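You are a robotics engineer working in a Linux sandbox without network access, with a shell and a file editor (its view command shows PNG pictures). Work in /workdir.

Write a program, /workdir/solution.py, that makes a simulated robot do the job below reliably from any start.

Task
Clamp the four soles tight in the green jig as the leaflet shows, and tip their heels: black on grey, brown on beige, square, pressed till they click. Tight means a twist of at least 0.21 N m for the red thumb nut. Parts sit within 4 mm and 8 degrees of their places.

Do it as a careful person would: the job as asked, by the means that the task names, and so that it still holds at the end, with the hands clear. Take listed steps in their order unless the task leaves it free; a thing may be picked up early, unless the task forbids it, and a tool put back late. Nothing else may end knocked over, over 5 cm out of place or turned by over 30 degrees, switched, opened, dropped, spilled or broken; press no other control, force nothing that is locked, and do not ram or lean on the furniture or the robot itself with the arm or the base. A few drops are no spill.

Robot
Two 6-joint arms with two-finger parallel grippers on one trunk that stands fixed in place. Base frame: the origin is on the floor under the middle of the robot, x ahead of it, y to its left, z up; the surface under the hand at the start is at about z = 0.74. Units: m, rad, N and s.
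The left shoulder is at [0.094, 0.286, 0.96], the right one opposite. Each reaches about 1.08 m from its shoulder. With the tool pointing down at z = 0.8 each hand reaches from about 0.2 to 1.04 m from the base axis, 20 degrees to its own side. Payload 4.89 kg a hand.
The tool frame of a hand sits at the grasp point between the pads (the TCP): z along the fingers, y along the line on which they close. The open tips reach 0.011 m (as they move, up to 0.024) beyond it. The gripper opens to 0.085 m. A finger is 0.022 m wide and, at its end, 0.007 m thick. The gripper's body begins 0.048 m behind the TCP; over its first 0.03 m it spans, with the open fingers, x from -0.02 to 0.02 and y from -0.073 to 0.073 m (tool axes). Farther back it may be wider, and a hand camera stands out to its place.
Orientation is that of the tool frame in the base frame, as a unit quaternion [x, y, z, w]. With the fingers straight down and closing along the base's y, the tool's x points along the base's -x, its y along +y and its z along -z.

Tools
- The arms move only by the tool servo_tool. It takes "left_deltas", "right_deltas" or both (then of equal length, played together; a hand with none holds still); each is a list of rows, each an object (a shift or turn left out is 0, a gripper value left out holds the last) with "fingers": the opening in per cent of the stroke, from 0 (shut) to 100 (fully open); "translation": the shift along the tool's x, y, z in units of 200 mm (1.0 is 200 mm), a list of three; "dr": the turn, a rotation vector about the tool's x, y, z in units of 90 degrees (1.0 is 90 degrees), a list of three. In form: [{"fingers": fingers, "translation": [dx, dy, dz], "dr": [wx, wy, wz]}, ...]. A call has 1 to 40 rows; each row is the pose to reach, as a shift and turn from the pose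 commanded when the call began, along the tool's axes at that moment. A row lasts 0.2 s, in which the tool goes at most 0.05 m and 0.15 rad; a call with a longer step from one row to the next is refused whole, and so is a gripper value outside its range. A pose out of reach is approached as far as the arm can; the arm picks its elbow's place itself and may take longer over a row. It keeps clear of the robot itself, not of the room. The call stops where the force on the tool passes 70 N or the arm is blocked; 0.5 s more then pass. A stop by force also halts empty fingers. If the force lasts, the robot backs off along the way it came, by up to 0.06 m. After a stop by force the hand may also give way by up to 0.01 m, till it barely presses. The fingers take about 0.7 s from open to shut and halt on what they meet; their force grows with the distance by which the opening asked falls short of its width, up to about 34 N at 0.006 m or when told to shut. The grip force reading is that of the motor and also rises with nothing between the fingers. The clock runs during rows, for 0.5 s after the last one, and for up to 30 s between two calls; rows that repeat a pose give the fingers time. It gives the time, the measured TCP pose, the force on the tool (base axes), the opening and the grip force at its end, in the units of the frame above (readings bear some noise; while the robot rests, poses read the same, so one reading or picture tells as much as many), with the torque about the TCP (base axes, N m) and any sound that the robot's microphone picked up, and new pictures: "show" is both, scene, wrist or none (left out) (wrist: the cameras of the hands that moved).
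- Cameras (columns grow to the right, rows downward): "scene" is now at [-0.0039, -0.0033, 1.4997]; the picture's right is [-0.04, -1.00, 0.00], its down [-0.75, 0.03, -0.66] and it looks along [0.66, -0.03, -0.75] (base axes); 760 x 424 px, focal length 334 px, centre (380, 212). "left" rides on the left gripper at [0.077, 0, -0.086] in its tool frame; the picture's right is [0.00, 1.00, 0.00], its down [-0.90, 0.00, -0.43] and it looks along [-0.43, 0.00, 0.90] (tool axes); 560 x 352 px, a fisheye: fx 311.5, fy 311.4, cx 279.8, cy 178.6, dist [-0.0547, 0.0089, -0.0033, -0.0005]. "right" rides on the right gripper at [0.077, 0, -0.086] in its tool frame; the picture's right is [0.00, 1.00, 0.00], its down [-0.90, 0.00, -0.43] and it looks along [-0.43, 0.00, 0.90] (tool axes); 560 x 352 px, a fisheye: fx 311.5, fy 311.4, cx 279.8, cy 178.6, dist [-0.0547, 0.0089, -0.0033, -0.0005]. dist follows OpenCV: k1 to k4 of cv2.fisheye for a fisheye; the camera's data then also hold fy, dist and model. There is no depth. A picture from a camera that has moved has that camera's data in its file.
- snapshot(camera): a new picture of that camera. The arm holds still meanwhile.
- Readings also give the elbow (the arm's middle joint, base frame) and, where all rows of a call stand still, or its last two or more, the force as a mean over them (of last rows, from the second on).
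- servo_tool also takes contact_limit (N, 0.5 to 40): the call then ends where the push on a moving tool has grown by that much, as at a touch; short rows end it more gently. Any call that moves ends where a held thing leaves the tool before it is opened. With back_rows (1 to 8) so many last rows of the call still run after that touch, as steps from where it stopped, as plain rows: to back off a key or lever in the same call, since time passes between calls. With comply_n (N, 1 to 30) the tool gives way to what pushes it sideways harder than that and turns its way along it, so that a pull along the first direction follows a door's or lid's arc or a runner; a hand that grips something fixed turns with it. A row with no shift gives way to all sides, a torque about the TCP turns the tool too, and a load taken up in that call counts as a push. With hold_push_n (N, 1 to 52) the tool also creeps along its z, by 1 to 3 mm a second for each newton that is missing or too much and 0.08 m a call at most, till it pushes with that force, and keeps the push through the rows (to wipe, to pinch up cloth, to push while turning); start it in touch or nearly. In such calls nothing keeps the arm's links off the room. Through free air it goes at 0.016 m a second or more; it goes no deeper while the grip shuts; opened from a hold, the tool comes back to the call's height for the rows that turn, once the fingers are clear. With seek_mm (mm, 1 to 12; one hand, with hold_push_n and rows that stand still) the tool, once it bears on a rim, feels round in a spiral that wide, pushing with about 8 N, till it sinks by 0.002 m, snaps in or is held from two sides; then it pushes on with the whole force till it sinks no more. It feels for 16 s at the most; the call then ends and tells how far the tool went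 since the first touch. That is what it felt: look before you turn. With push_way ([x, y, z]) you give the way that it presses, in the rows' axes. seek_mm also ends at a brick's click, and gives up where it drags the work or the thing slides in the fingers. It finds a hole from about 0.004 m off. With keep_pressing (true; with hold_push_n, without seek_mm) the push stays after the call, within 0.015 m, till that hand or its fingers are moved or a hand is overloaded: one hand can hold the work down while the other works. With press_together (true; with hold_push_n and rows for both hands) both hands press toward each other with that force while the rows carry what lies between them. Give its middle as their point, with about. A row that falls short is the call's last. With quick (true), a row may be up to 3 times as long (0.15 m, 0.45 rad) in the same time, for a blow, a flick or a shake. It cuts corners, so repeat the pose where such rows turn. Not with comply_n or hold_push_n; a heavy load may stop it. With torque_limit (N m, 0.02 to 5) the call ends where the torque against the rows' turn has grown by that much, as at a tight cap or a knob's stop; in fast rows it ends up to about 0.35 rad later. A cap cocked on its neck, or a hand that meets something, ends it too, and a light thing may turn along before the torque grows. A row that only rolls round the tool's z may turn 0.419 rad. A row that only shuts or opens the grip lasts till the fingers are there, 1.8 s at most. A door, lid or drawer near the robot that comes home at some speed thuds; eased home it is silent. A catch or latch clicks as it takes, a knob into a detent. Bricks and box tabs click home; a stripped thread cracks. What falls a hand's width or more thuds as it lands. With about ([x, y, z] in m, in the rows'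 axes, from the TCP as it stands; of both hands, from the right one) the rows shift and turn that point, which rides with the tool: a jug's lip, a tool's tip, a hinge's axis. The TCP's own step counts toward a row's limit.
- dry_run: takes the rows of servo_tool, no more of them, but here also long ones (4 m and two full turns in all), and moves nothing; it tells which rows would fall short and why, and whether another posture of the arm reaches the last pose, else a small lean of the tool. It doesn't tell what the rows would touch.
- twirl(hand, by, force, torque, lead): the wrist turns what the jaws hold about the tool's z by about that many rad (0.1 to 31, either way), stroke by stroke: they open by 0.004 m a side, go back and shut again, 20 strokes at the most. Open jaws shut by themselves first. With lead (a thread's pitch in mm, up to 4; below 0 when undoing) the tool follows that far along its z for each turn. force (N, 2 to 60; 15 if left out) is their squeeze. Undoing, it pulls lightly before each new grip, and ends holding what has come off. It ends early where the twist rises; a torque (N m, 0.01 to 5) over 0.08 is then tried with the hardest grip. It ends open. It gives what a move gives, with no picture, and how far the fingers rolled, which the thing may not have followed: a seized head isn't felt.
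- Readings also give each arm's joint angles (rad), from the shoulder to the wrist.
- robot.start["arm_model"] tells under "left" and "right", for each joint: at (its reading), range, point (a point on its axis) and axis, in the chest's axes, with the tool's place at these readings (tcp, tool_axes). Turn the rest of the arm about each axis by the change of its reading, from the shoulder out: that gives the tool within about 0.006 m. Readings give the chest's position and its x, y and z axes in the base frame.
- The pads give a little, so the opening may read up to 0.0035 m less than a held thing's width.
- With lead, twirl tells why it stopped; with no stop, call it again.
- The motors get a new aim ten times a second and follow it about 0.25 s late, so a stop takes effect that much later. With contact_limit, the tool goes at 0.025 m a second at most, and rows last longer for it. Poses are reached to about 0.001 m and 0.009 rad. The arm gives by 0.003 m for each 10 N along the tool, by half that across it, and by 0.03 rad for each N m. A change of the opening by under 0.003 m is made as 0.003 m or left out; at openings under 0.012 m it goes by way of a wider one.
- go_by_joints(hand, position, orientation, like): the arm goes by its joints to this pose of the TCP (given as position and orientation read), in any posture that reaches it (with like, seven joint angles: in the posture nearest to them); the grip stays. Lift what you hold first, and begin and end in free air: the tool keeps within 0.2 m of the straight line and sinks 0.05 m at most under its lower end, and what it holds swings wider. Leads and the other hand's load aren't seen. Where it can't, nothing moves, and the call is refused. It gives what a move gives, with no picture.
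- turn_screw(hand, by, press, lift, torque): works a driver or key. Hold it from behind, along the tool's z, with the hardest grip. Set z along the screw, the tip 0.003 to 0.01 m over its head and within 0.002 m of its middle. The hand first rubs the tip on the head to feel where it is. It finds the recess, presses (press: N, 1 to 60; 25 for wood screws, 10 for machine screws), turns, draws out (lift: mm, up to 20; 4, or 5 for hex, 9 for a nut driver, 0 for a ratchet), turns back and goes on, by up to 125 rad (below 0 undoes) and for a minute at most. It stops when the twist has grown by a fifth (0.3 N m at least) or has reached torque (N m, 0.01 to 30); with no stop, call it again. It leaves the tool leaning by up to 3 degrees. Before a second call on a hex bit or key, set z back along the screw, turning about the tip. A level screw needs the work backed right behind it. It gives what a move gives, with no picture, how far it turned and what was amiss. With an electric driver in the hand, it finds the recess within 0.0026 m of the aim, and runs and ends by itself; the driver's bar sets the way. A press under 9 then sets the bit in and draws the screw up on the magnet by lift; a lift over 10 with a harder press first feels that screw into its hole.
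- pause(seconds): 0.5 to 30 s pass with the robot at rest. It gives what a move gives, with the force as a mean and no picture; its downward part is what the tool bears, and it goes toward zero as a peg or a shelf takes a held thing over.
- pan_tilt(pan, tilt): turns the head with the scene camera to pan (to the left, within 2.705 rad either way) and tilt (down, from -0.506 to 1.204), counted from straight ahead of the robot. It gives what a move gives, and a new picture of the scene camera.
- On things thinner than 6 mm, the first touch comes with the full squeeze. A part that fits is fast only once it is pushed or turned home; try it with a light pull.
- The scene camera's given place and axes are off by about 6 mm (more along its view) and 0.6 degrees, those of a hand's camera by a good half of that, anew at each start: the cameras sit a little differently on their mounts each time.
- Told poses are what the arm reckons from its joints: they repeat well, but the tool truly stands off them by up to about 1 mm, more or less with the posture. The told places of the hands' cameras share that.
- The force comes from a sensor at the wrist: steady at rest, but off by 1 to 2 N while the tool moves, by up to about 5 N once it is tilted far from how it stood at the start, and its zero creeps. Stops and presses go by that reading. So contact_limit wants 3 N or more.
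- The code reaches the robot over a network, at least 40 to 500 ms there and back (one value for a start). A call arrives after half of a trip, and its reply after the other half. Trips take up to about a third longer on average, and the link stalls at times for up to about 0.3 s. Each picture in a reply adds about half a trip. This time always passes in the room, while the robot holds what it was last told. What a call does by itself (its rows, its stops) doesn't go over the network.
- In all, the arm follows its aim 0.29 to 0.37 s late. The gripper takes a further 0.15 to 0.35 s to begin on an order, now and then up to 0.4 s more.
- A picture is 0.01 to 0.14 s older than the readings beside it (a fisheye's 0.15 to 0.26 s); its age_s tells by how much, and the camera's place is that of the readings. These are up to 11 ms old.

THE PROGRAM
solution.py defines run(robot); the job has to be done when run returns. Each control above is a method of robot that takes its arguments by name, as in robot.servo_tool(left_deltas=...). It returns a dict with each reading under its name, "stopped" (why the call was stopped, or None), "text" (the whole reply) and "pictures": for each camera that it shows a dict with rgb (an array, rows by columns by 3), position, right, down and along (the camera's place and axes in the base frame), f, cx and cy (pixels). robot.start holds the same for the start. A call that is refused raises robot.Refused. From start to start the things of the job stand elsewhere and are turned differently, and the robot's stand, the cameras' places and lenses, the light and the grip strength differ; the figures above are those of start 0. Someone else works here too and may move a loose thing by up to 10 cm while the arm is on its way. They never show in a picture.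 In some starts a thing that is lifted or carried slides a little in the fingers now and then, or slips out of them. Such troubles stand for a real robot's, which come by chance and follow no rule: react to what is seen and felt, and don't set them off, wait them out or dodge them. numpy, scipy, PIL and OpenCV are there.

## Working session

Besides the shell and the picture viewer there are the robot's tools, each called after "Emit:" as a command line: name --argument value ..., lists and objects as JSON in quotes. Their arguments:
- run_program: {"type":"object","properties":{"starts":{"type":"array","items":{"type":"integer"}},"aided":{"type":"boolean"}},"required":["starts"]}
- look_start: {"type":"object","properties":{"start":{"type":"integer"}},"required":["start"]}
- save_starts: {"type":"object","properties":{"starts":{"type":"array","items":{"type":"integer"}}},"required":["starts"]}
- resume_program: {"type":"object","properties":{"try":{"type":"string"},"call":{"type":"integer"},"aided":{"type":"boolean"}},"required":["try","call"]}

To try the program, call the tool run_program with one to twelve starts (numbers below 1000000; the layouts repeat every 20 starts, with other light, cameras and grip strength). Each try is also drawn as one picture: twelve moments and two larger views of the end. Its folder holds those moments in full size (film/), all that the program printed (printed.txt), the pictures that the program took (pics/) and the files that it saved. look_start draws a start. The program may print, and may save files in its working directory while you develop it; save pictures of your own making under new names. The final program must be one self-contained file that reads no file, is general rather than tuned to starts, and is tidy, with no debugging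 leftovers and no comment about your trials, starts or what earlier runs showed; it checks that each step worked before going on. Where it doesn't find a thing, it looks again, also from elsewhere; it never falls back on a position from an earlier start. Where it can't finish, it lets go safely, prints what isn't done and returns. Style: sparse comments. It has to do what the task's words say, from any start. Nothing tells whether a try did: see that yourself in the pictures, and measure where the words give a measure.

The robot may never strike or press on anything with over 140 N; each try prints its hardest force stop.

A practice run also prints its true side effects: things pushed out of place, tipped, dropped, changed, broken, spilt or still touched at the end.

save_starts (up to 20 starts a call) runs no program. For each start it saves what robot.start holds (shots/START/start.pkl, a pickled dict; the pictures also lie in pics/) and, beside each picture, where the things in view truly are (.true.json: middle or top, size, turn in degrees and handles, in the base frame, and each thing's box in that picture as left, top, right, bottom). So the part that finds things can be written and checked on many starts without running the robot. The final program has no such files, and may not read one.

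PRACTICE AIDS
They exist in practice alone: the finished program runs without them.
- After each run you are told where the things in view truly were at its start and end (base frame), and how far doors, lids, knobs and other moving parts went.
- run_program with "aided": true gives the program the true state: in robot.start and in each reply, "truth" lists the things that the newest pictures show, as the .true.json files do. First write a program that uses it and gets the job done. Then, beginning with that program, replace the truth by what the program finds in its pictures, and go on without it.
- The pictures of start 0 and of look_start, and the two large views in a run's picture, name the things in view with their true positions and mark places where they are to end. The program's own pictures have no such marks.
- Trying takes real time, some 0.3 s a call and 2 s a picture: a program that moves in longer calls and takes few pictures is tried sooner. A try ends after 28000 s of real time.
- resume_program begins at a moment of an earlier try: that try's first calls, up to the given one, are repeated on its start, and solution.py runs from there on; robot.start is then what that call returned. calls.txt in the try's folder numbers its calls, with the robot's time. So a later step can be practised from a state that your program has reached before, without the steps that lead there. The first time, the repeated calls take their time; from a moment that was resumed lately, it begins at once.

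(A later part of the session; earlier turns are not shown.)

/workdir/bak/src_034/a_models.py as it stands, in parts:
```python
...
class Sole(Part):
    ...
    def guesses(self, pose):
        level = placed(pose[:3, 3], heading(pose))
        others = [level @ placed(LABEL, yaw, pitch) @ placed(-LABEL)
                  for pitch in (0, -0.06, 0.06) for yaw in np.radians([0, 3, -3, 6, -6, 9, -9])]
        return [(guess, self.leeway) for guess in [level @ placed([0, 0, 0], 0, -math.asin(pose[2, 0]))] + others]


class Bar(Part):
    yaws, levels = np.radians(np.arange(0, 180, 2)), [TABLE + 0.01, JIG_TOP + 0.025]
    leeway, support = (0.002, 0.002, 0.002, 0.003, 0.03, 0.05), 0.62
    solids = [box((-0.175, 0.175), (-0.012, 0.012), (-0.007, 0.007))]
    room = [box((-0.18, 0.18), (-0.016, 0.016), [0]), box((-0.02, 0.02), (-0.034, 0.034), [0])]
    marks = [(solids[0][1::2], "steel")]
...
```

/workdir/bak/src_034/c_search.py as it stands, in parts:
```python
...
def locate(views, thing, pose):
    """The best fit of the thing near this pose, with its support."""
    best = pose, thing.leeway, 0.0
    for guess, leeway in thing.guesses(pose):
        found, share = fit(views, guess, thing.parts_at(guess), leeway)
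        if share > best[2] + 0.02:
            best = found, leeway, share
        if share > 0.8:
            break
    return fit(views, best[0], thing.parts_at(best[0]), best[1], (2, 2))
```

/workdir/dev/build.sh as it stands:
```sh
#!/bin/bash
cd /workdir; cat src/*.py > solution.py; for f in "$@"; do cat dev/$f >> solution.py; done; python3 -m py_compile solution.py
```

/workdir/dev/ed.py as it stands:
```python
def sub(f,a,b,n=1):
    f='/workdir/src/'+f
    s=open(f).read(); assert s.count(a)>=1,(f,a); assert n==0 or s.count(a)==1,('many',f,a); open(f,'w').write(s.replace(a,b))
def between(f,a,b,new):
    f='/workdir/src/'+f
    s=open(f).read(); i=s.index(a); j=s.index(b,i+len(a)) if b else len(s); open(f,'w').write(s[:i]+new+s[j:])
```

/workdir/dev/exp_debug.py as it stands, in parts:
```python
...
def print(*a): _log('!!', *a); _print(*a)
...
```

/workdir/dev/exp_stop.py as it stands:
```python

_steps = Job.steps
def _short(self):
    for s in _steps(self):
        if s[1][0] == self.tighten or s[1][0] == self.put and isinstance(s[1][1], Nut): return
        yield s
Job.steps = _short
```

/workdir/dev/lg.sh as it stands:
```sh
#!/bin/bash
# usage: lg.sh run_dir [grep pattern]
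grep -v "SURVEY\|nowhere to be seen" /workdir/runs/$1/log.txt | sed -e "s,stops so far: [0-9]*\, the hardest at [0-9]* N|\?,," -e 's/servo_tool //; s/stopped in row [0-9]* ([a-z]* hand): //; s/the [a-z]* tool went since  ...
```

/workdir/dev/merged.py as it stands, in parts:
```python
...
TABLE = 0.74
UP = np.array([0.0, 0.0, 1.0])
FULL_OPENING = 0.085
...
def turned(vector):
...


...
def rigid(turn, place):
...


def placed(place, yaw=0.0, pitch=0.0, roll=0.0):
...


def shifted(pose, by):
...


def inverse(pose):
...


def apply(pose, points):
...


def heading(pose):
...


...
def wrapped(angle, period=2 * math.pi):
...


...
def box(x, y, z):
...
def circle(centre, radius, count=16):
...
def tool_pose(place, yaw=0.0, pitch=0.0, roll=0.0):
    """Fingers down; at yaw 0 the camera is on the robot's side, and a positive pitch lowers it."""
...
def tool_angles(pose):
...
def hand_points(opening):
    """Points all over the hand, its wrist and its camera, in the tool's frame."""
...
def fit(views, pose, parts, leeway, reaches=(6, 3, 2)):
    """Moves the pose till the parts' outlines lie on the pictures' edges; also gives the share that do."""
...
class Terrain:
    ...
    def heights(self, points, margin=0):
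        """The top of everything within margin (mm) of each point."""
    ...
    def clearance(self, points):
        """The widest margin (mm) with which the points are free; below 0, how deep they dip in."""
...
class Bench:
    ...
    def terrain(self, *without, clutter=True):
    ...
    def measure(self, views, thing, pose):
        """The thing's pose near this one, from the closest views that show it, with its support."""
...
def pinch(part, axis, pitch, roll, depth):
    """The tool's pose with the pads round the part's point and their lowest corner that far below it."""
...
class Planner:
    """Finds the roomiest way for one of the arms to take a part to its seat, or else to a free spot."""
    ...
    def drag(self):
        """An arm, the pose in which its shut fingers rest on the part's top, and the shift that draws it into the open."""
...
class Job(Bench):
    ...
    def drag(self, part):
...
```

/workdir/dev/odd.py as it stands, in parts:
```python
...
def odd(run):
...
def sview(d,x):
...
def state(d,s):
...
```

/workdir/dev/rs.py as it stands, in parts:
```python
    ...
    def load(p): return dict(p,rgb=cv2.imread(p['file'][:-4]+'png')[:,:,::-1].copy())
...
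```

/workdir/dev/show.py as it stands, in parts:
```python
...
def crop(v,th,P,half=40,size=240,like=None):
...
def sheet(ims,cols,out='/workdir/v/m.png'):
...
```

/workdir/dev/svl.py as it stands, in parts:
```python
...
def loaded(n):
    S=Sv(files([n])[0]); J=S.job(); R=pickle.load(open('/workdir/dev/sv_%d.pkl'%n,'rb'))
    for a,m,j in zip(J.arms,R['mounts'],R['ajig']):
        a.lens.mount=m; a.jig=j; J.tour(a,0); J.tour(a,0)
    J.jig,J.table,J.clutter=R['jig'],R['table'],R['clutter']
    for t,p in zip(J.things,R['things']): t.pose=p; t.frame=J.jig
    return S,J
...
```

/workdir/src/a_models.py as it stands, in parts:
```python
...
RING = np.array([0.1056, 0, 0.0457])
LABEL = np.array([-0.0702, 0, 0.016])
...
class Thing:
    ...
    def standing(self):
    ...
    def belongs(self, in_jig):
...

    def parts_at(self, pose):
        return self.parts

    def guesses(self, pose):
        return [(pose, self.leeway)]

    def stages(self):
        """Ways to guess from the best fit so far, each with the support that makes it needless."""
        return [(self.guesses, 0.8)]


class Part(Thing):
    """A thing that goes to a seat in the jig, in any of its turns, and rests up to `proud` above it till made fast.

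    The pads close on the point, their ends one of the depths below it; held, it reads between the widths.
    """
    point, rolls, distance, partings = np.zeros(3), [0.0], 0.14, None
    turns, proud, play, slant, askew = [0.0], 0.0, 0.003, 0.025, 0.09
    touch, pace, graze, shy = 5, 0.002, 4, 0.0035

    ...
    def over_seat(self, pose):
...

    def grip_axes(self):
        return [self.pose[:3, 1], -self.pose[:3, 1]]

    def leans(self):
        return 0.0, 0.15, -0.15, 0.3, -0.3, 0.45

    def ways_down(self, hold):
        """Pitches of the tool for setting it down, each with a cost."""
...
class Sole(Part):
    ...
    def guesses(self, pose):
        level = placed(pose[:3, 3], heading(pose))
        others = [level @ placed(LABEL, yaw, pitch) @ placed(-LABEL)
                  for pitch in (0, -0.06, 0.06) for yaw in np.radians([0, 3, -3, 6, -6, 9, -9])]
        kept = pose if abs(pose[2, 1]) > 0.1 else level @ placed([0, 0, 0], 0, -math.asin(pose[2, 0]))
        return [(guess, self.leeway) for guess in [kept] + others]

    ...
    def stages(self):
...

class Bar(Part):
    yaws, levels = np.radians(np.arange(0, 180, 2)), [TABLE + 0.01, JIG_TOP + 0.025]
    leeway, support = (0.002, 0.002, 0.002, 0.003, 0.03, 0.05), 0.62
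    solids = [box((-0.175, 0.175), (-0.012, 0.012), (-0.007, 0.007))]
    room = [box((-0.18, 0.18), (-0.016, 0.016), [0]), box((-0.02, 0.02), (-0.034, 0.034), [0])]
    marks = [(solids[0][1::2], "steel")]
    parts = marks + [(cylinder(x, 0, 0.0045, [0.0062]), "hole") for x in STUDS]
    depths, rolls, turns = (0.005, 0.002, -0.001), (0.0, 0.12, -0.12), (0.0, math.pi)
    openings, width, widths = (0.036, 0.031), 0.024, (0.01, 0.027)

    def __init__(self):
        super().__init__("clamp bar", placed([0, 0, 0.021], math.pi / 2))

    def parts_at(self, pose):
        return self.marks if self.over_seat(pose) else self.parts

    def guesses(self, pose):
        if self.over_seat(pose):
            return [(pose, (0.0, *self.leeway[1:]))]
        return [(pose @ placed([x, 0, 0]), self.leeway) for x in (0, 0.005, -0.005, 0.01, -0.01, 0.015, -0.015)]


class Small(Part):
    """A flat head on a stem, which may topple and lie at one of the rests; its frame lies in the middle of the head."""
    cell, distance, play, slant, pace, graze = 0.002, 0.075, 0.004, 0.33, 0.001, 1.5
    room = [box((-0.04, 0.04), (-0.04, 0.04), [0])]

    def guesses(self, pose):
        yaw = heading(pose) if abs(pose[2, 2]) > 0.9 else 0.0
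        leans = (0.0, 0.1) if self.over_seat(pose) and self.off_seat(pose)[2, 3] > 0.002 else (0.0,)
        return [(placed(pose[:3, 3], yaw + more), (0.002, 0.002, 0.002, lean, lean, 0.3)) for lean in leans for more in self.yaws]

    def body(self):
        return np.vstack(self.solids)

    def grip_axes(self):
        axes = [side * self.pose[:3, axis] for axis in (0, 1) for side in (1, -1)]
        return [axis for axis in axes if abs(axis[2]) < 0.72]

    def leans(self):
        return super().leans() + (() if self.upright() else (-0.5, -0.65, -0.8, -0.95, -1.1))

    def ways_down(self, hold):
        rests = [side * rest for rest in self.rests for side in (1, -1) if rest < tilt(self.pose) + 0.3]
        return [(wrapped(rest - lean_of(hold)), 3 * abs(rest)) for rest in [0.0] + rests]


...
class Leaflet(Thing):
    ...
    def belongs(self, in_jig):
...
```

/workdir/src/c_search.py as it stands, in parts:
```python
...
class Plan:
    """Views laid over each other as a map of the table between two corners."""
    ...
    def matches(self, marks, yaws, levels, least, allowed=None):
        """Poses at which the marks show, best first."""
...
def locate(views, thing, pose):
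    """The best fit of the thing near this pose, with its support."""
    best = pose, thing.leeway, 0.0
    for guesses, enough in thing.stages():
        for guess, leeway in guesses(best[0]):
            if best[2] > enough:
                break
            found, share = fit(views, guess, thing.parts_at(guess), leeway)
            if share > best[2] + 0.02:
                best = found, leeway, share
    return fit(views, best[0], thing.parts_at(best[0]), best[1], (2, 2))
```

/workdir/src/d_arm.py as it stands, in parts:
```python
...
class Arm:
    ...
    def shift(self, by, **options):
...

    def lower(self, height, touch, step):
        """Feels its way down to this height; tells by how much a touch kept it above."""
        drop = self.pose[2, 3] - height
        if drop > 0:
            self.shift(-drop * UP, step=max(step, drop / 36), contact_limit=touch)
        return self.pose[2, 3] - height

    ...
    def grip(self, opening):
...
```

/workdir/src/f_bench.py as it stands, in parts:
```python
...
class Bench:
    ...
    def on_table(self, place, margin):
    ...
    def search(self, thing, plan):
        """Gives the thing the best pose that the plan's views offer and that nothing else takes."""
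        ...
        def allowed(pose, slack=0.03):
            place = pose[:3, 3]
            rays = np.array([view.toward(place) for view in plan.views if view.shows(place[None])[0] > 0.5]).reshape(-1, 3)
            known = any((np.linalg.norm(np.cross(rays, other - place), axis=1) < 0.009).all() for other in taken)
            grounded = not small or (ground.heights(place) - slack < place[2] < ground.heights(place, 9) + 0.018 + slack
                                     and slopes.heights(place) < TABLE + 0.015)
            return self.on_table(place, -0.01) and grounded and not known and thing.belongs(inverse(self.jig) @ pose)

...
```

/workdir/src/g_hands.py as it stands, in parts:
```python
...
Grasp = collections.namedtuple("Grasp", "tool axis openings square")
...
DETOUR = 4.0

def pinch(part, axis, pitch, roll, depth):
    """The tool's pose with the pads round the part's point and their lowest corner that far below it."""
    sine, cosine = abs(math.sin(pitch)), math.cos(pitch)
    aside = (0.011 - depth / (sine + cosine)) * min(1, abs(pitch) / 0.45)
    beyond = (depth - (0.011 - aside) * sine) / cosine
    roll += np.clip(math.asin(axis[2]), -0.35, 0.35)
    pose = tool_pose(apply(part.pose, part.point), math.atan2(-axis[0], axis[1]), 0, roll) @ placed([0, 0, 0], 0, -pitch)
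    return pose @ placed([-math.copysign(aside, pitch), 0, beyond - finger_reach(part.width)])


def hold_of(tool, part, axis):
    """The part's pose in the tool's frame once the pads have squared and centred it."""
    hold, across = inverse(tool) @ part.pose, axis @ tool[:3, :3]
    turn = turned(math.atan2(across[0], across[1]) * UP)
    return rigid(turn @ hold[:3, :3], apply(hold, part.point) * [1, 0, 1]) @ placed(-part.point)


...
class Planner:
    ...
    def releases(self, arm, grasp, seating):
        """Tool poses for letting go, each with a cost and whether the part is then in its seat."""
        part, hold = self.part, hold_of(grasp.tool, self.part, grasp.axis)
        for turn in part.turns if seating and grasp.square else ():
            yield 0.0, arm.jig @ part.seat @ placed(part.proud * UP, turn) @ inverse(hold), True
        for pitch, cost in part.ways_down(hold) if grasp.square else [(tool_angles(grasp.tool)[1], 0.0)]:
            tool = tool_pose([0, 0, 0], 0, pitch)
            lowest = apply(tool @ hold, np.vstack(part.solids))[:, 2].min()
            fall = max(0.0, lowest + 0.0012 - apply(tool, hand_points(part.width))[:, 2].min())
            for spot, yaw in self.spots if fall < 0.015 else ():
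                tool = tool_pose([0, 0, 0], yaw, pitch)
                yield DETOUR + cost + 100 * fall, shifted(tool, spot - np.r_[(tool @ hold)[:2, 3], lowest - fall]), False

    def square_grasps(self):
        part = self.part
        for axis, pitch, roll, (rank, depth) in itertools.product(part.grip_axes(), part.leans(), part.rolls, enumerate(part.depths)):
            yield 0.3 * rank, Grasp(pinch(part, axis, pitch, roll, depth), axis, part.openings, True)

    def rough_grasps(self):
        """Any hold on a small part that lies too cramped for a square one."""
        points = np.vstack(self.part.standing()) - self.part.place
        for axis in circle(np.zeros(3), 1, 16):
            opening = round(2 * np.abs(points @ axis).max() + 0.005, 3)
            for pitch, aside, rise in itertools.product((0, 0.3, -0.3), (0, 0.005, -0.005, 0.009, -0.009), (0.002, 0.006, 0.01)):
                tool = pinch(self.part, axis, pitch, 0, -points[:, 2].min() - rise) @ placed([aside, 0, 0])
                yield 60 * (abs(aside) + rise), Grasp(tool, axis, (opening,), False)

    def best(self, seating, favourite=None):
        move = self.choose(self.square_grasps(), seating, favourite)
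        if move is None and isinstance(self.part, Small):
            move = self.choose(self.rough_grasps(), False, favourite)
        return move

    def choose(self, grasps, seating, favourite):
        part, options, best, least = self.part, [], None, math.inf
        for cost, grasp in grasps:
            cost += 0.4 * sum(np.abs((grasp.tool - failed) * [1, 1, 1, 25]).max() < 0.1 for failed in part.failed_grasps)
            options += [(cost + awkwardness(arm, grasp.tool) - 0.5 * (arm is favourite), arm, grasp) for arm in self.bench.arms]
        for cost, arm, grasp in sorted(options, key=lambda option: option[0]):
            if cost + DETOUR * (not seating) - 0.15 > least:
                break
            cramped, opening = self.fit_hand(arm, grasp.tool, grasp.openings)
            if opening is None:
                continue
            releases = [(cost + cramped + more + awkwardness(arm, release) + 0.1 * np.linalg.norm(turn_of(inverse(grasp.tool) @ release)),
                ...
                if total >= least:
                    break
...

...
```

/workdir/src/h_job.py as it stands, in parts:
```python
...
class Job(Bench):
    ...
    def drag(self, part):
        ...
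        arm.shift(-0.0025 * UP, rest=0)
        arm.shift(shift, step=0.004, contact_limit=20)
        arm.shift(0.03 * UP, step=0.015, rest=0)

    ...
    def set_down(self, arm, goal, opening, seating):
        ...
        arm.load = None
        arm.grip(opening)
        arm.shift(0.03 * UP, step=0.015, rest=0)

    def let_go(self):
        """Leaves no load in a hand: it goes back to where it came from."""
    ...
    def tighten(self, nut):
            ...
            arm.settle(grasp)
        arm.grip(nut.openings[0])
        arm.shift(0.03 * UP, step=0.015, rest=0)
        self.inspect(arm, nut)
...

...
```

```bash
cd /workdir/dev; cat > t.py <<'EOF'
import sys; sys.path.insert(0,'/workdir/dev')
from ed import *
sub('a_models.py','''    def stages(self):
        """Ways to guess from the best fit so far, each with the support that makes it needless."""
        return [(self.guesses, 0.8)]
''','''    def upsets(self, pose):
        """Guesses for the case that it lies tipped over where this pose fits it badly."""
        return []
''')
between('a_models.py','        kept = pose if abs','class Bar','''        return [(guess, self.leeway) for guess in [level @ placed([0, 0, 0], 0, -math.asin(pose[2, 0]))] + others]

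    def upsets(self, pose):
        line = (RING - LABEL) / np.linalg.norm(RING - LABEL)
        return [(pose @ rigid(turned(roll * line), LABEL) @ placed(-LABEL), (0.003, 0.003, 0.003, 0.05, 0.015, 0.03)) for roll in (0.33, -0.33)]


''')
between('c_search.py','    for guesses, enough in thing.stages():','    return fit(views, best[0]','''    for guess, leeway in thing.guesses(pose):
        found, share = fit(views, guess, thing.parts_at(guess), leeway)
        if share > best[2] + 0.02:
            best = found, leeway, share
        if share > 0.8:
            break
    for guess, leeway in thing.upsets(best[0]):
        found, share = fit(views, guess, thing.parts_at(guess), leeway)
        if share > best[2] + 0.04 and abs(found[2, 1]) > 0.12:
            best = found, leeway, share
''')
EOF
python3 t.py; export OMP_NUM_THREADS=1 OPENBLAS_NUM_THREADS=1; python3 troll.py
cat > tall.py <<'EOF'
from odd import *
import multiprocessing as mp
def one(run):
    d=odd(run); out=[]
    for s in d['shots']:
        if sys.argv[2] not in s['name']: continue
        b,th=state(d,s); vs=[sview(d,x) for x in s['views']]
        P,q=b.measure(vs,th,s['prior'])
        a=Rotation.from_matrix(P[:3,:3]).as_euler('ZYX',degrees=True)
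        out.append((run,s['views'][-1]['call'],s['name'],round(s['q'],2),round(q,2),P[:3,3].round(4),a.round(1),abs(a[2])>3 or np.abs(P-s['pose']).max()>.002))
    return out
if __name__=='__main__':
    runs=[os.path.basename(p) for g in sys.argv[1].split(',') for p in sorted(glob.glob('/workdir/runs/'+g))]
    n=0
    for out in mp.Pool(2).map(one,runs):
        for o in out:
            n+=1
            if o[-1]: print(*o[:-1])
    print(n)
EOF
sed -i '1a import os' tall.py; time python3 tall.py '033_*,034_*' sole
```

```text
034_start521 155 q 0.75->0.91 [0.5  0.3  0.75] [  5.3  -0.8 -15.6] [([0.499, 0.312, 0.768], -175.0, 18)] 0.7s
034_start521 163 q 0.55->0.58 [0.5  0.32 0.74] [ -1.5  -2.  -16.6] [([0.499, 0.312, 0.768], -175.0, 18)] 0.5s
034_start521 170 q 0.64->0.92 [0.5  0.3  0.75] [  4.8  -1.7 -17.4] [([0.499, 0.312, 0.768], -175.0, 18)] 0.5s
034_start521 220 q 0.86->0.97 [0.5  0.3  0.75] [  5.1  -0.7 -17.3] [([0.499, 0.312, 0.768], -175.0, 18)] 0.1s
034_start521 237 q 0.61->0.93 [0.5  0.3  0.75] [  4.8  -1.8 -17.6] [([0.499, 0.312, 0.768], -175.0, 17)] 0.5s
034_start521 289 q 0.88->0.98 [0.5  0.3  0.75] [  5.2  -0.6 -16.9] [([0.499, 0.312, 0.768], -175.0, 17)] 0.1s
034_start532 93 q 0.83->0.99 [0.72 0.34 0.75] [  7.1   2.3 -19.5] [([0.717, 0.351, 0.774], -173.0, 21)] 0.1s
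034_start532 102 q 0.58->0.58 [0.71 0.36 0.74] [11.7  2.4 -0.1] [([0.712, 0.372, 0.769], -174.0, 3)] 0.5s
034_start532 109 q 0.97->0.97 [0.71 0.37 0.75] [ 6.2  2.  -0.1] [([0.712, 0.372, 0.769], -174.0, 3)] 0.1s
033_start512 120 right beige sole 0.49 0.55 [ 0.51 -0.27  0.74] [-154.3    0.8    0. ]
033_start513 124 right beige sole 0.5 0.59 [ 0.6  -0.25  0.74] [-155.1    0.7   -0. ]
033_start513 126 right beige sole 0.49 0.68 [ 0.6  -0.25  0.74] [-154.3   -1.3   -0. ]
034_start521 155 left beige sole 0.75 0.91 [0.5  0.3  0.75] [  5.3  -0.8 -15.6]
034_start521 163 left beige sole 0.55 0.58 [0.5  0.32 0.74] [ -1.5  -2.  -16.6]
034_start521 165 left beige sole 0.51 0.57 [0.5  0.32 0.74] [ -1.4  -2.3 -16.7]
034_start521 170 left beige sole 0.64 0.92 [0.5  0.3  0.75] [  4.8  -1.7 -17.4]
034_start521 175 left beige sole 0.36 0.51 [0.36 0.3  0.74] [179.3   3.5  15.5]
034_start521 220 left beige sole 0.86 0.97 [0.5  0.3  0.75] [  5.1  -0.7 -17.3]
034_start521 232 left beige sole 0.5 0.57 [0.5  0.32 0.74] [ -1.3  -2.5 -17.1]
034_start521 237 left beige sole 0.61 0.93 [0.5  0.3  0.75] [  4.8  -1.8 -17.6]
034_start521 289 left beige sole 0.88 0.98 [0.5  0.3  0.75] [  5.2  -0.6 -16.9]
034_start521 298 left beige sole 0.54 0.57 [0.5  0.32 0.74] [ -1.3  -1.9 -17. ]
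034_start521 300 left beige sole 0.53 0.57 [0.5  0.32 0.74] [ -1.2  -2.5 -16.5]
034_start521 305 left beige sole 0.63 0.93 [0.5  0.3  0.75] [  5.   -1.9 -16.8]
034_start521 310 left beige sole 0.34 0.53 [0.36 0.28 0.74] [-169.3    3.    17.2]
034_start531 196 right beige sole 0.85 0.97 [ 0.72 -0.05  0.76] [ -3.9   0.2 -16.8]
034_start532 93 left grey sole 0.83 0.99 [0.72 0.34 0.75] [  7.1   2.3 -19.5]
034_start532 217 right beige sole 0.91 0.98 [ 0.7  -0.02  0.76] [  2.6  -1.3 -12.8]
034_start532 241 right beige sole 0.84 0.92 [0.73 0.01 0.76] [  3.5  -1.5 -11.8]
279
real	0m43.335s
user	1m17.716s
sys	0m0.689s
```

```bash
cd /workdir/dev; cat > t.py <<'EOF'
from odd import *
np.set_printoptions(precision=4,suppress=True)
for run,call in (('034_start521',155),('034_start532',93),('034_start531',196),('034_start532',217),('034_start532',241)):
    d=odd(run); s=min(d['shots'],key=lambda s:abs(s['views'][-1]['call']-call)); b,th=state(d,s)
    vs=[sview(d,x) for x in s['views']]
    th.pose,q=b.measure(vs,th,s['prior'])
    m=Planner(b,th).best(True)
    print(run,call,th.place,None if m is None else (m.arm.side,m.grasp.tool[:3,3],tool_angles(m.grasp.tool),m.opening,m.seating))
    if m is None:
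        T=b.terrain(th)
        for ax in th.grip_axes():
            for o in th.openings:
                tool=pinch(th,ax,0,0,.0045); print(o,T.clearance(apply(tool,hand_points(o))),T.clearance(apply(tool,hand_points(th.width))))
        print(Planner(b,th).drag())
    if call in (155,93): sheet([crop(v,th,th.pose,170,500) for v in vs],2,'/workdir/v/m%d.png'%call)
EOF
python3 t.py
```

```text
034_start521 155 [0.5    0.3048 0.7461] ('left', array([0.5279, 0.3168, 0.7741]), array([ 0.0885,  0.    , -0.2723]), 0.078, True)
034_start532 93 [0.7174 0.3426 0.7526] ('left', array([0.7451, 0.3565, 0.776 ]), array([ 0.1374, -0.    , -0.3395]), 0.078, True)
034_start531 196 [ 0.7204 -0.0495  0.7595] ('right', array([ 0.749 , -0.0438,  0.7901]), array([ 0.0716,  0.4294, -0.3239]), 0.06, True)
034_start532 217 [ 0.7023 -0.0189  0.7598] ('right', array([ 0.7309, -0.0133,  0.7868]), array([ 0.0408,  0.    , -0.2226]), 0.078, True)
034_start532 241 [0.7265 0.005  0.7608] None
0.078 -29.888933862253662 3
0.068 -26.176800724764135 3
0.06 -20.215305932017145 3
0.078 -29.888933862253662 3
0.068 -26.176800724764135 3
0.06 -20.215305932017145 3
(<merged.Arm object at 0x7fc04b68f850>, array([[-1.    ,  0.    ,  0.    ,  0.7478],
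       [ 0.    ,  1.    ,  0.    , -0.0075],
       [-0.    ,  0.    , -1.    ,  0.8048],
       [ 0.    ,  0.    ,  0.    ,  1.    ]]), array([-0.   , -0.026,  0.   ]))
```

View /workdir/v/m155.png

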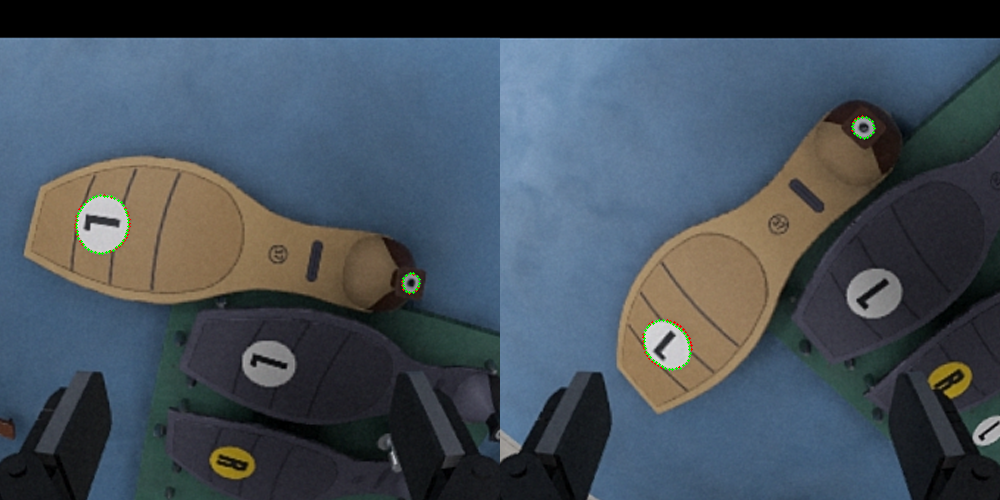

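```bash
cd /workdir; for r in 525 526; do dev/lg.sh 034_start$r "bar" 170 | head -14; done; cd dev; cat > t.py <<'EOF'
from odd import *
np.set_printoptions(precision=4,suppress=True)
ims=[]
for run in ('034_start525','034_start526'):
    d=odd(run)
    s=[s for s in d['seeks'] if 'bar' in s['name']][-1]; b,th=state(d,s)
    vs=[sview(d,x) for x in s['far']]
    print(run,[ (x['centre'],x['yaw'],x['tilt']) for x in s['far'][0]['truth'] if 'bar' in x['name']])
    place=np.r_[s['at'],0]
    plan=Plan(vs,place-.3,place+.3,.004)
    for P,sc in plan.matches(th.marks,th.yaws,th.levels,.1): print(P[:3,3],np.degrees(heading(P)),sc)
    ims+=[cv2.resize(v.rgb[:,:,::-1].astype(np.uint8),None,fx=1.2,fy=1.2) for v in vs[:2]]
sheet(ims,2)
EOF
python3 t.py
```

```text
[141 485s] PUT clamp bar [0.8056 0.1378 0.7465] cpu 75
[144 500s] saw clamp bar q0.95 [0.8059 0.1373 0.7464] yaw 89 tilt 0.0 moved 0.6 TRUE err [-0.1 0.3 -0.6] yaw 0.1 tilt 0
[154 520s] INJECT clamp bar [0.7194 0.1166 0.8197]
[158 526s] SEEK clamp bar [0.7 0.1111 0.8339]
[162 542s] !! Trying to put the clamp bar in its place: the clamp bar slipped out.
[162 542s] PUT_ASIDE clamp bar [0.6792 0.117 0.769] cpu 81
[164 556s] saw clamp bar q0.45 [0.6795 0.1167 0.766] yaw 90 tilt 2.0 moved 3.0 seat [16.6 -22.4 -7.] -0.1 TRUE err [2.5 -0.3 -3.] yaw -0.0 tilt 155
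[167 576s] saw clamp bar q0.82 [0.6795 0.1169 0.7691] yaw 90 tilt 0.8 moved 0.3 seat [16.8 -22.4 -3.9] -0.0 TRUE err [2.5 -0.1 0.1] yaw 0.0 tilt 155
[173 590s] !! Trying to move the clamp bar aside: the clamp bar wasn't caught.
[173 590s] PUT_ASIDE clamp bar [0.6795 0.1169 0.7691] cpu 84
[176 603s] saw clamp bar q0.96 [0.6854 0.117 0.7651] yaw 90 tilt 1.1 moved 7.1 TRUE err [0.4 0. 0.1] yaw 0.0 tilt 171
[199 670s] PUT clamp bar [0.4075 0.0506 0.7493] cpu 89
[201 678s] saw clamp bar q0.97 [0.4049 0.0507 0.7461] yaw 90 tilt 5.2 moved 4.1 TRUE err [-1.1 -0.3 -0.9] yaw -0.2 tilt 180
[206 694s] INJECT clamp bar [0.6444 0.0972 0.816]
[167 515s] PUT clamp bar [0.8495 -0. 0.7469] cpu 78
[170 530s] saw clamp bar q0.96 [0.8504 0.0004 0.7466] yaw 90 tilt 0.1 moved 1.0 TRUE err [0.4 0.4 -0.4] yaw -0.1 tilt 0
[176 541s] INJECT clamp bar [0.8107 -0.0002 0.8211]
[180 547s] SEEK clamp bar [0.7909 -0. 0.8366]
[184 564s] !! Trying to put the clamp bar in its place: the clamp bar is gone.
[274 1007s] !! Not done: find the clamp bar; put the clamp bar in its place.
034_start525 [([0.641, 0.103, 0.781], -90.0, 133)]
[0.6408 0.1031 0.777 ] 90.0 0.7483594
[0.8208 0.0791 0.777 ] 90.0 0.5039972
[0.8208 0.1191 0.777 ] 90.0 0.50087
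[0.9048 0.2031 0.777 ] 110.0 0.24138984
[0.7448 0.0551 0.777 ] 158.0 0.17443497
[0.5848 0.1551 0.777 ] 114.00000000000001 0.15827473
[0.7088 0.2631 0.777 ] 10.0 0.15580112
[0.7528 0.1511 0.75  ] 148.0 0.14914231
[ 0.6968 -0.0129  0.777 ] 154.0 0.14720196
[0.7648 0.3111 0.777 ] 154.0 0.13604103
[0.5688 0.0231 0.75  ] 132.0 0.12872303
[ 0.9488 -0.1809  0.75  ] 138.0 0.118866965
034_start526 [([0.819, 0.0, 0.752], -90.0, 90)]
[ 0.8909 -0.004   0.75  ] 90.0 0.52458763
[0.8909 0.032  0.75  ] 90.0 0.49940348
[ 0.8269 -0.      0.75  ] 90.0 0.48094168
[0.8269 0.032  0.75  ] 90.0 0.46857873
[ 1.0309 -0.076   0.777 ] 74.0 0.30531782
[ 0.9869 -0.076   0.777 ] 94.0 0.30408257
[0.9949 0.064  0.777 ] 82.0 0.29522792
[1.0029 0.02   0.777 ] 86.0 0.2943465
[1.0069 0.088  0.777 ] 92.0 0.2927079
[1.0229 0.056  0.75  ] 80.0 0.28533298
[1.0349 0.104  0.777 ] 106.0 0.2841043
[0.8549 0.172  0.777 ] 28.0 0.24603076
```

View /workdir/v/m.png

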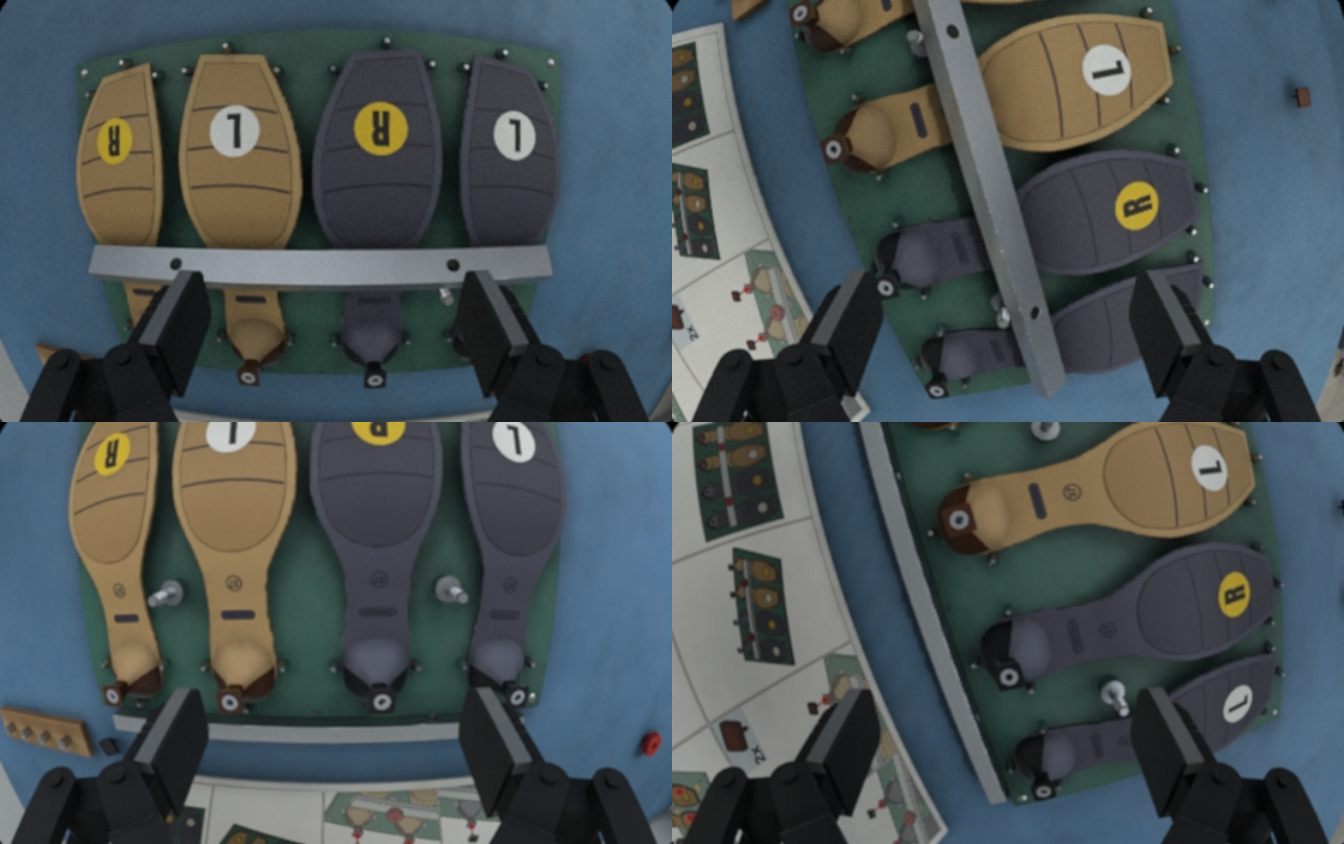

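```bash
cd /workdir/runs; for d in 03[0-4]_*; do awk '/PUT.* clamp bar/{b=1} /PUT.* (sole|nut|tip)|TIGHTEN/{b=0} b&&/take/{t=$0} b&&/held w/{h=$5} b&&/hover off/{sub(/.*\] w/,"",$0); s=t; sub(/^.*take [a-z]* \[[^]]*\]/,"",s); print h,$1,substr(s,1,32)}' $d/log.txt; done | sed 's/  */ /g' | sort | awk '{print}' | head -60
```

```text
0.0239 0.0239 [ 1.53 0. -0. ] 0.036 -> [
0.0239 0.0239 [ 1.55 -0. -0. ] 0.036 -> [
0.0239 0.0239 [ 1.55 0. -0. ] 0.036 -> [
0.0239 0.0239 [ 1.55 0. -0. ] 0.036 -> [
0.0239 0.0239 [ 1.57 0. -0. ] 0.036 -> [
0.0239 0.0239 [-1.49 0. 0. ] 0.036 -> [
0.0239 0.0239 [-1.51 0. -0. ] 0.031 -> [
0.0239 0.0239 [-1.56 0. -0. ] 0.036 -> [
0.0239 0.0239 [-1.57 -0. 0. ] 0.036 -> [
0.0239 0.0239 [-1.57 0. 0. ] 0.036 -> [
0.024 0.024 [ 1.54 0. -0. ] 0.036 -> [
0.024 0.024 [ 1.54 0. -0. ] 0.036 -> [
0.024 0.024 [ 1.55 0. -0. ] 0.036 -> [
0.024 0.024 [ 1.57 0. -0. ] 0.036 -> [
0.024 0.024 [-1.54 0. 0. ] 0.036 -> [
0.024 0.024 [-1.55 0. -0. ] 0.031 -> [
0.024 0.024 [1.56 0. 0. ] 0.036 -> [ 0.
0.0241 0.0241 [ 1.55 0. -0. ] 0.036 -> [
0.0241 0.0241 [-1.56 0. 0. ] 0.036 -> [
0.0242 0.0242 [ 1.53 0. -0. ] 0.036 -> [
0.0244 0.0244 [-1.55 -0. 0.12] 0.036 -> [
0.0248 0.0239 [1.57 0. 0.01] 0.036 -> [0.4
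0.025 0.0243 [-1.57 0. 0.12] 0.036 -> [
0.025 0.025 [-1.62 0.45 0.11] 0.036 -> [awk: fatal: cannot open file `031_start500/log.txt' for reading: No such file or directory
awk: fatal: cannot open file `032_start500/log.txt' for reading: No such file or directory
```

```bash
cd /workdir/dev; cat > t.py <<'EOF'
import sys; sys.path.insert(0,'/workdir/dev')
from ed import *
between('a_models.py','''    def parts_at(self, pose):
        return self.marks if''','class Small','''    def parts_at(self, pose):
        if abs(pose[2, 2]) > 0.35:
            return self.marks if self.over_seat(pose) else self.parts
        narrow = [math.copysign(0.012, pose[2, 1])]
        return [(box(span, narrow, (-0.007, 0.007)), "steel") for span in ((-0.175, 0.175), (-0.175, -0.16), (0.16, 0.175))]

    def guesses(self, pose):
        if self.over_seat(pose):
            return [(pose, (0.0, *self.leeway[1:]))]
        return [(pose @ placed([x, 0, 0]), self.leeway) for x in (0, 0.005, -0.005, 0.01, -0.01, 0.015, -0.015)]

    def upsets(self, pose):
        level = placed(pose[:3, 3], heading(pose), -math.asin(pose[2, 0]))
        return [(level @ placed([x, y, 0.003], roll=roll), (0.003, 0.003, 0.003, 0.05 * (roll < 1), 0.03, 0.05))
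                for x in (0, 0.007, -0.007) for y in (0, 0.005, -0.005) for roll in (0.4, -0.4, 0.85, -0.85, math.pi / 2)
                if not self.over_seat(pose)]


''')
sub('c_search.py','''    for guess, leeway in thing.upsets(best[0]):
        found, share''','''    for guess, leeway in thing.upsets(best[0]):
        if best[2] > 0.94:
            break
        found, share''')
sub('f_bench.py','''            grounded = not small or (ground.heights(place) - slack < place[2] < ground.heights(place, 9) + 0.018 + slack
                                     and slopes.heights(place) < TABLE + 0.015)
            return self.on_table(place, -0.01) and grounded and not known and thing.belongs(inverse(self.jig) @ pose)''',
'''            grounded = not small or ground.heights(place) - slack < place[2] < ground.heights(place, 9) + 0.018 + slack
            printed = slopes.heights(place) > TABLE + 0.015
            return self.on_table(place, -0.01) and grounded and not known and not printed and thing.belongs(inverse(self.jig) @ pose)''')
EOF
python3 t.py; cat > tbar.py <<'EOF'
from odd import *
np.set_printoptions(precision=4,suppress=True)
ims=[]
for run in sys.argv[1:]:
    d=odd(run)
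    for s in d['seeks']+d['shots']:
        if 'bar' not in s['name']: continue
        b,th=state(d,s); xs=s.get('far') or s['views']
        vs=[sview(d,x) for x in xs]; t=time.time()
        if 'far' in s:
            place=np.r_[s['at'],0]; b.search(th,Plan(vs,place-.3,place+.3,.004)); P=th.pose
            q=None if P is None else b.measure(vs,th,P)[1]
        else: P,q=b.measure(vs,th,s['prior'])
        tr=[(x['centre'],x['yaw'],x['tilt']) for x in xs[-1]['truth'] or [] if 'bar' in x['name']]
        print(run,'seek' if 'far' in s else 'shot q%.2f'%s['q'],xs[-1]['call'],None if P is None else '%s %s q%.2f'%(P[:3,3],Rotation.from_matrix(P[:3,:3]).as_euler('ZYX',degrees=True).round(1),q),tr,'%.1fs'%(time.time()-t))
EOF
python3 tbar.py 034_start525 034_start526 034_start531 034_start532 034_start533
```

```text
034_start525 seek 162 [0.6767 0.1168 0.7686] [90.  -0.  22.8] q0.94 [([0.677, 0.117, 0.769], -90.0, 155)] 0.9s
034_start525 seek 214 [0.6406 0.1031 0.7805] [ 90.   -0.1 -45.5] q0.86 [([0.641, 0.103, 0.781], -90.0, 133)] 8.1s
034_start525 shot q0.95 144 [0.8059 0.1373 0.7464] [89.1  0.  -0. ] q0.95 [([0.806, 0.137, 0.747], -91.0, 0)] 0.1s
034_start525 shot q0.45 164 [0.677  0.1171 0.7681] [90.  -0.1 23.2] q0.91 [([0.677, 0.117, 0.769], -90.0, 155)] 2.9s
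034_start525 shot q0.82 167 [0.677  0.1169 0.769 ] [90.  -0.  21.9] q0.95 [([0.677, 0.117, 0.769], -90.0, 155)] 0.2s
034_start525 shot q0.96 176 [0.6854 0.117  0.7651] [90.   0.1  1.1] q0.96 [([0.685, 0.117, 0.765], -90.0, 171)] 0.1s
034_start525 shot q0.97 201 [0.4049 0.0507 0.7461] [89.8 -0.1  5.2] q0.97 [([0.406, 0.051, 0.747], -90.0, 180)] 0.1s
034_start526 seek 184 [ 0.8186 -0.0002  0.7517] [90.  -0.1 90. ] q0.76 [([0.819, 0.0, 0.752], -90.0, 90)] 19.4s
034_start526 shot q0.96 170 [0.8504 0.0004 0.7466] [89.9  0.1 -0.1] q0.96 [([0.85, 0.0, 0.747], -90.0, 0)] 0.1s
034_start531 seek 226 [0.8942 0.1201 0.747 ] [84.9  0.1 -0. ] q0.99 [([0.895, 0.12, 0.747], -95.0, 180)] 0.6s
034_start531 seek 251 [0.8915 0.1205 0.7464] [85.1  0.2 -0. ] q0.99 [([0.892, 0.121, 0.747], -95.0, 180)] 0.6s
034_start531 seek 275 [0.9045 0.1123 0.747 ] [87.9  0.1 -0. ] q0.99 [([0.905, 0.113, 0.747], -92.0, 0)] 0.6s
034_start531 shot q0.99 212 [0.9021 0.1319 0.7464] [87.9  0.  -0.1] q0.99 [([0.902, 0.132, 0.747], -92.0, 0)] 0.1s
034_start531 shot q0.99 236 [0.8943 0.1202 0.746 ] [84.9  0.  -0.1] q0.99 [([0.895, 0.12, 0.747], -95.0, 180)] 0.1s
034_start531 shot q0.98 261 [0.8916 0.1207 0.7464] [85.1  0.  -0.1] q0.98 [([0.892, 0.121, 0.747], -95.0, 180)] 0.1s
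034_start531 shot q0.99 306 [0.9045 0.1124 0.7467] [87.9 -0.1 -0.1] q0.99 [([0.905, 0.113, 0.747], -92.0, 0)] 0.1s
034_start531 shot q0.99 320 [0.7577 0.1003 0.772 ] [89.6  0.1  0.3] q0.99 [([0.758, 0.1, 0.773], -90.0, 0)] 0.0s
034_start532 seek 295 [0.8206 0.1508 0.8045] [90.1  0.3  0.5] q0.58 [([0.82, 0.15, 0.805], -90.0, 0)] 13.0s
034_start532 seek 337 [0.7269 0.1402 0.7756] [89.7  0.1  0.3] q0.97 [([0.726, 0.14, 0.776], -90.0, 6)] 0.6s
034_start532 seek 377 [0.4296 0.0558 0.7466] [90.3  0.2 -0. ] q0.99 [([0.429, 0.056, 0.747], -90.0, 0)] 0.8s
034_start532 shot q0.96 279 [0.9004 0.1495 0.7461] [90. -0.  0.] q0.96 [([0.9, 0.15, 0.747], -90.0, 0)] 0.1s
034_start532 shot q0.69 297 [0.8211 0.1495 0.8039] [90.2 -0.3 -0. ] q0.69 [([0.82, 0.15, 0.805], -90.0, 0)] 2.5s
034_start532 shot q0.97 321 [0.4073 0.0507 0.746 ] [89.8  0.   0.2] q0.97 [([0.407, 0.051, 0.747], -90.0, 0)] 0.1s
034_start532 shot q0.98 339 [0.7268 0.1401 0.7751] [89.8 -0.2  0.6] q0.98 [([0.726, 0.14, 0.776], -90.0, 6)] 0.1s
034_start532 shot q0.97 363 [0.408  0.0496 0.7464] [90.  -0.2  0. ] q0.97 [([0.407, 0.05, 0.747], -90.0, 0)] 0.1s
034_start532 shot q0.97 403 [0.4298 0.0556 0.7461] [90.4  0.   0.1] q0.97 [([0.429, 0.056, 0.747], -90.0, 0)] 0.1s
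034_start532 shot q0.96 415 [0.7589 0.1499 0.7716] [90.  -0.2  0.2] q0.96 [([0.758, 0.15, 0.773], -90.0, 0)] 0.0s
034_start533 seek 145 [0.708  0.05   0.7721] [89.9 -0.2  0.1] q0.97 [([0.708, 0.05, 0.773], -90.0, 0)] 1.0s
034_start533 shot q0.99 129 [0.8508 0.0325 0.7465] [89.8  0.  -0.1] q0.99 [([0.851, 0.032, 0.747], -90.0, 0)] 0.1s
034_start533 shot q0.96 156 [0.7079 0.05   0.772 ] [89.8 -0.3  0. ] q0.96 [([0.708, 0.05, 0.773], -90.0, 0)] 0.0s
```

```bash
cd /workdir/dev; cat > t.py <<'EOF'
import sys; sys.path.insert(0,'/workdir/dev')
from ed import *
sub('a_models.py','''    def grip_axes(self):
        return [self.pose[:3, 1], -self.pose[:3, 1]]
''','''    def grip_axes(self):
        return [self.pose[:3, 1], -self.pose[:3, 1]]

    def righting(self, hold):
        """The roll of the tool with which it is laid down from a rough hold."""
        return 0.0
''')
sub('a_models.py','''                if not self.over_seat(pose)]
''','''                if not self.over_seat(pose)]

    def grip_axes(self):
        return [axis for axis in super().grip_axes() if abs(axis[2]) < 0.3]

    def righting(self, hold):
        return np.clip(wrapped(math.atan2(hold[1, 2], -hold[2, 2]), math.pi), -0.75, 0.75)
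''')
sub('a_models.py','(0.036, 0.031), 0.024, (0.01, 0.027)','(0.036, 0.031), 0.024, (0.018, 0.027)')
sub('g_hands.py','''    pose = tool_pose(apply(part.pose, part.point), math.atan2(-axis[0], axis[1]), 0, roll) @ placed([0, 0, 0], 0, -pitch)
''','''    pose = leaned(apply(part.pose, part.point), math.atan2(-axis[0], axis[1]), pitch, roll)
''')
sub('g_hands.py','''def pinch(part''','''def leaned(place, yaw, pitch, roll):
    """A tool pose that is pitched about its closing line, whatever its roll."""
    return tool_pose(place, yaw, 0, roll) @ placed([0, 0, 0], 0, -pitch)


def pinch(part''')
sub('g_hands.py','''    hold, across = inverse(tool) @ part.pose, axis @ tool[:3, :3]
    turn = turned(math.atan2(across[0], across[1]) * UP)
''','''    hold = inverse(tool) @ part.pose
    turn = turned(np.cross(axis @ tool[:3, :3], [0, 1, 0]))
''')
between('g_hands.py','        for pitch, cost in part.ways_down','    def square_grasps','''        roll = 0.0 if grasp.square else part.righting(hold)
        for pitch, cost in part.ways_down(hold) if grasp.square else [(tool_angles(grasp.tool)[1], 0.0)]:
            tool = leaned([0, 0, 0], 0, pitch, roll)
            lowest = apply(tool @ hold, np.vstack(part.solids))[:, 2].min()
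            fall = max(0.0, lowest + 0.0012 - apply(tool, hand_points(part.width))[:, 2].min())
            for spot, yaw in self.spots if fall < 0.015 else ():
                tool = leaned([0, 0, 0], yaw, pitch, roll)
                yield DETOUR + cost + 100 * fall, shifted(tool, spot - np.r_[(tool @ hold)[:2, 3], lowest - fall]), False

''')
between('g_hands.py','    def rough_grasps','    def choose','''    def rough_grasps(self):
        """Any hold on a part that lies too cramped or too askew for a square one."""
        part = self.part
        points = np.vstack(part.standing()) - part.place
        for axis in apply(placed([0, 0, 0], heading(part.pose)), circle(np.zeros(3), 1, 16)):
            opening = round(2 * np.abs(points @ axis).max() + 0.005, 3)
            for pitch, aside, rise in itertools.product((0, 0.3, -0.3), (0, 0.005, -0.005, 0.009, -0.009), (0.002, 0.006, 0.01, 0.014)):
                tool = pinch(part, axis, pitch, 0, -points[:, 2].min() - rise) @ placed([aside, 0, 0])
                if opening < FULL_OPENING:
                    yield 60 * (abs(aside) + rise), Grasp(tool, axis, (opening,), False)

    def best(self, seating, favourite=None):
        return self.choose(self.square_grasps(), seating, favourite) or self.choose(self.rough_grasps(), False, favourite)

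''')
sub('h_job.py','''        arm.grip(opening)
        arm.shift(0.03 * UP, step=0.015, rest=0)

    def let_go''','''        arm.grip(opening)
        arm.withdraw()

    def let_go''')
sub('h_job.py','''        arm.shift(shift, step=0.004, contact_limit=20)
        arm.shift(0.03 * UP, step=0.015, rest=0)''','''        arm.shift(shift, step=0.004, contact_limit=20)
        arm.withdraw()''')
sub('h_job.py','''        arm.grip(nut.openings[0])
        arm.shift(0.03 * UP, step=0.015, rest=0)''','''        arm.grip(nut.openings[0])
        arm.withdraw()''')
sub('d_arm.py','''    def lower(self''','''    def withdraw(self):
        """Draws the fingers up, along their own faces."""
        across = self.pose[:3, 1]
        self.shift(0.03 * (UP - across[2] * across) / math.hypot(*across[:2]), step=0.015, rest=0)

    def lower(self''')
EOF
python3 t.py; cat > t.py <<'EOF'
from odd import *
np.set_printoptions(precision=4,suppress=True)
for run,call in (('034_start525',162),('034_start525',214),('034_start526',184)):
    d=odd(run); s=[s for s in d['seeks'] if s['far'][-1]['call']==call][0]; b,th=state(d,s)
    vs=[sview(d,x) for x in s['far']]
    place=np.r_[s['at'],0]; b.search(th,Plan(vs,place-.3,place+.3,.004)); t=time.time()
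    m=Planner(b,th).best(True)
    print(run,call,th.place,None if m is None else (m.arm.side,m.grasp.tool[:3,3],tool_angles(m.grasp.tool),m.opening,m.seating,m.grasp.square,m.release[:3,3],tool_angles(m.release),m.parting),time.time()-t)
    if m: P=m.release@hold_of(m.grasp.tool,th,m.grasp.axis); print(P[:3,3],Rotation.from_matrix(P[:3,:3]).as_euler('ZYX',degrees=True))
EOF
python3 t.py; grep -n "start" base0.py | head
```

```text
034_start525 162 [0.6767 0.1168 0.7686] ('left', array([0.6767, 0.1118, 0.7955]), array([1.5706, 0.    , 0.    ]), np.float64(0.033), False, False, array([0.3965, 0.045 , 0.7719]), array([ 1.5708,  0.    , -0.3986]), np.float64(0.033)) 1.9895498752593994
[0.4069 0.05   0.7471] [90.0137 -0.0324 -0.    ]
034_start525 214 [0.6406 0.1031 0.7805] ('left', array([0.6406, 0.1017, 0.8031]), array([-1.5706, -0.3   ,  0.    ]), np.float64(0.032), False, False, array([0.3915, 0.0514, 0.7734]), array([ 1.363 , -0.218 , -0.7728]), np.float64(0.032)) 5.747142553329468
[0.4069 0.05   0.7569] [-90.0516  -0.0554  -2.5153]
034_start526 184 [ 0.8186 -0.0002  0.7517] ('right', array([ 0.8186, -0.0002,  0.7774]), array([1.5704, 0.    , 0.    ]), np.float64(0.019), False, False, array([ 0.4394, -0.05  ,  0.7727]), array([-1.5708,  0.    ,  0.75  ]), np.float64(0.019)) 0.9604732990264893
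[ 0.4569 -0.05    0.7538] [-90.0887  -0.0952 132.9719]
37:        extra = [l for l in r['text'].split('\n') if not l.startswith(('left_', 'right_', 'chest', 'head', 't:', 'left joints', 'right joints'))]
```

```bash
cd /workdir/dev; cat > exp_resume.py <<'EOF'

_run2 = run
def run(robot):
    start = robot.servo_tool(left_deltas=[{}], right_deltas=[{}], show='wrist')
    start['arm_model'] = robot.start.get('arm_model') or _pickle.load(open('/workdir/runs/%s/odd.pkl' % _TRY, 'rb'))['start']['arm_model']
    class R:
        Refused = robot.Refused
        def __getattr__(s, n): return getattr(robot, n)
    r = R(); r.start = start
    _run2(r)
EOF
cat > res.sh <<'EOF'
#!/bin/bash
t=$1; shift; cd /workdir; echo "_TRY='$t'" > dev/exp_try.py; dev/build.sh exp_debug.py "$@" exp_try.py exp_resume.py
EOF
chmod +x res.sh; ./res.sh 034_start526 exp_stop.py; sed -n 183,186p ../runs/034_start526/calls.txt | cut -c1-150
```

```text
183 557.7 s servo_tool
184 563.5 s servo_tool
185 572.8 s servo_tool
186 577.4 s servo_tool
```

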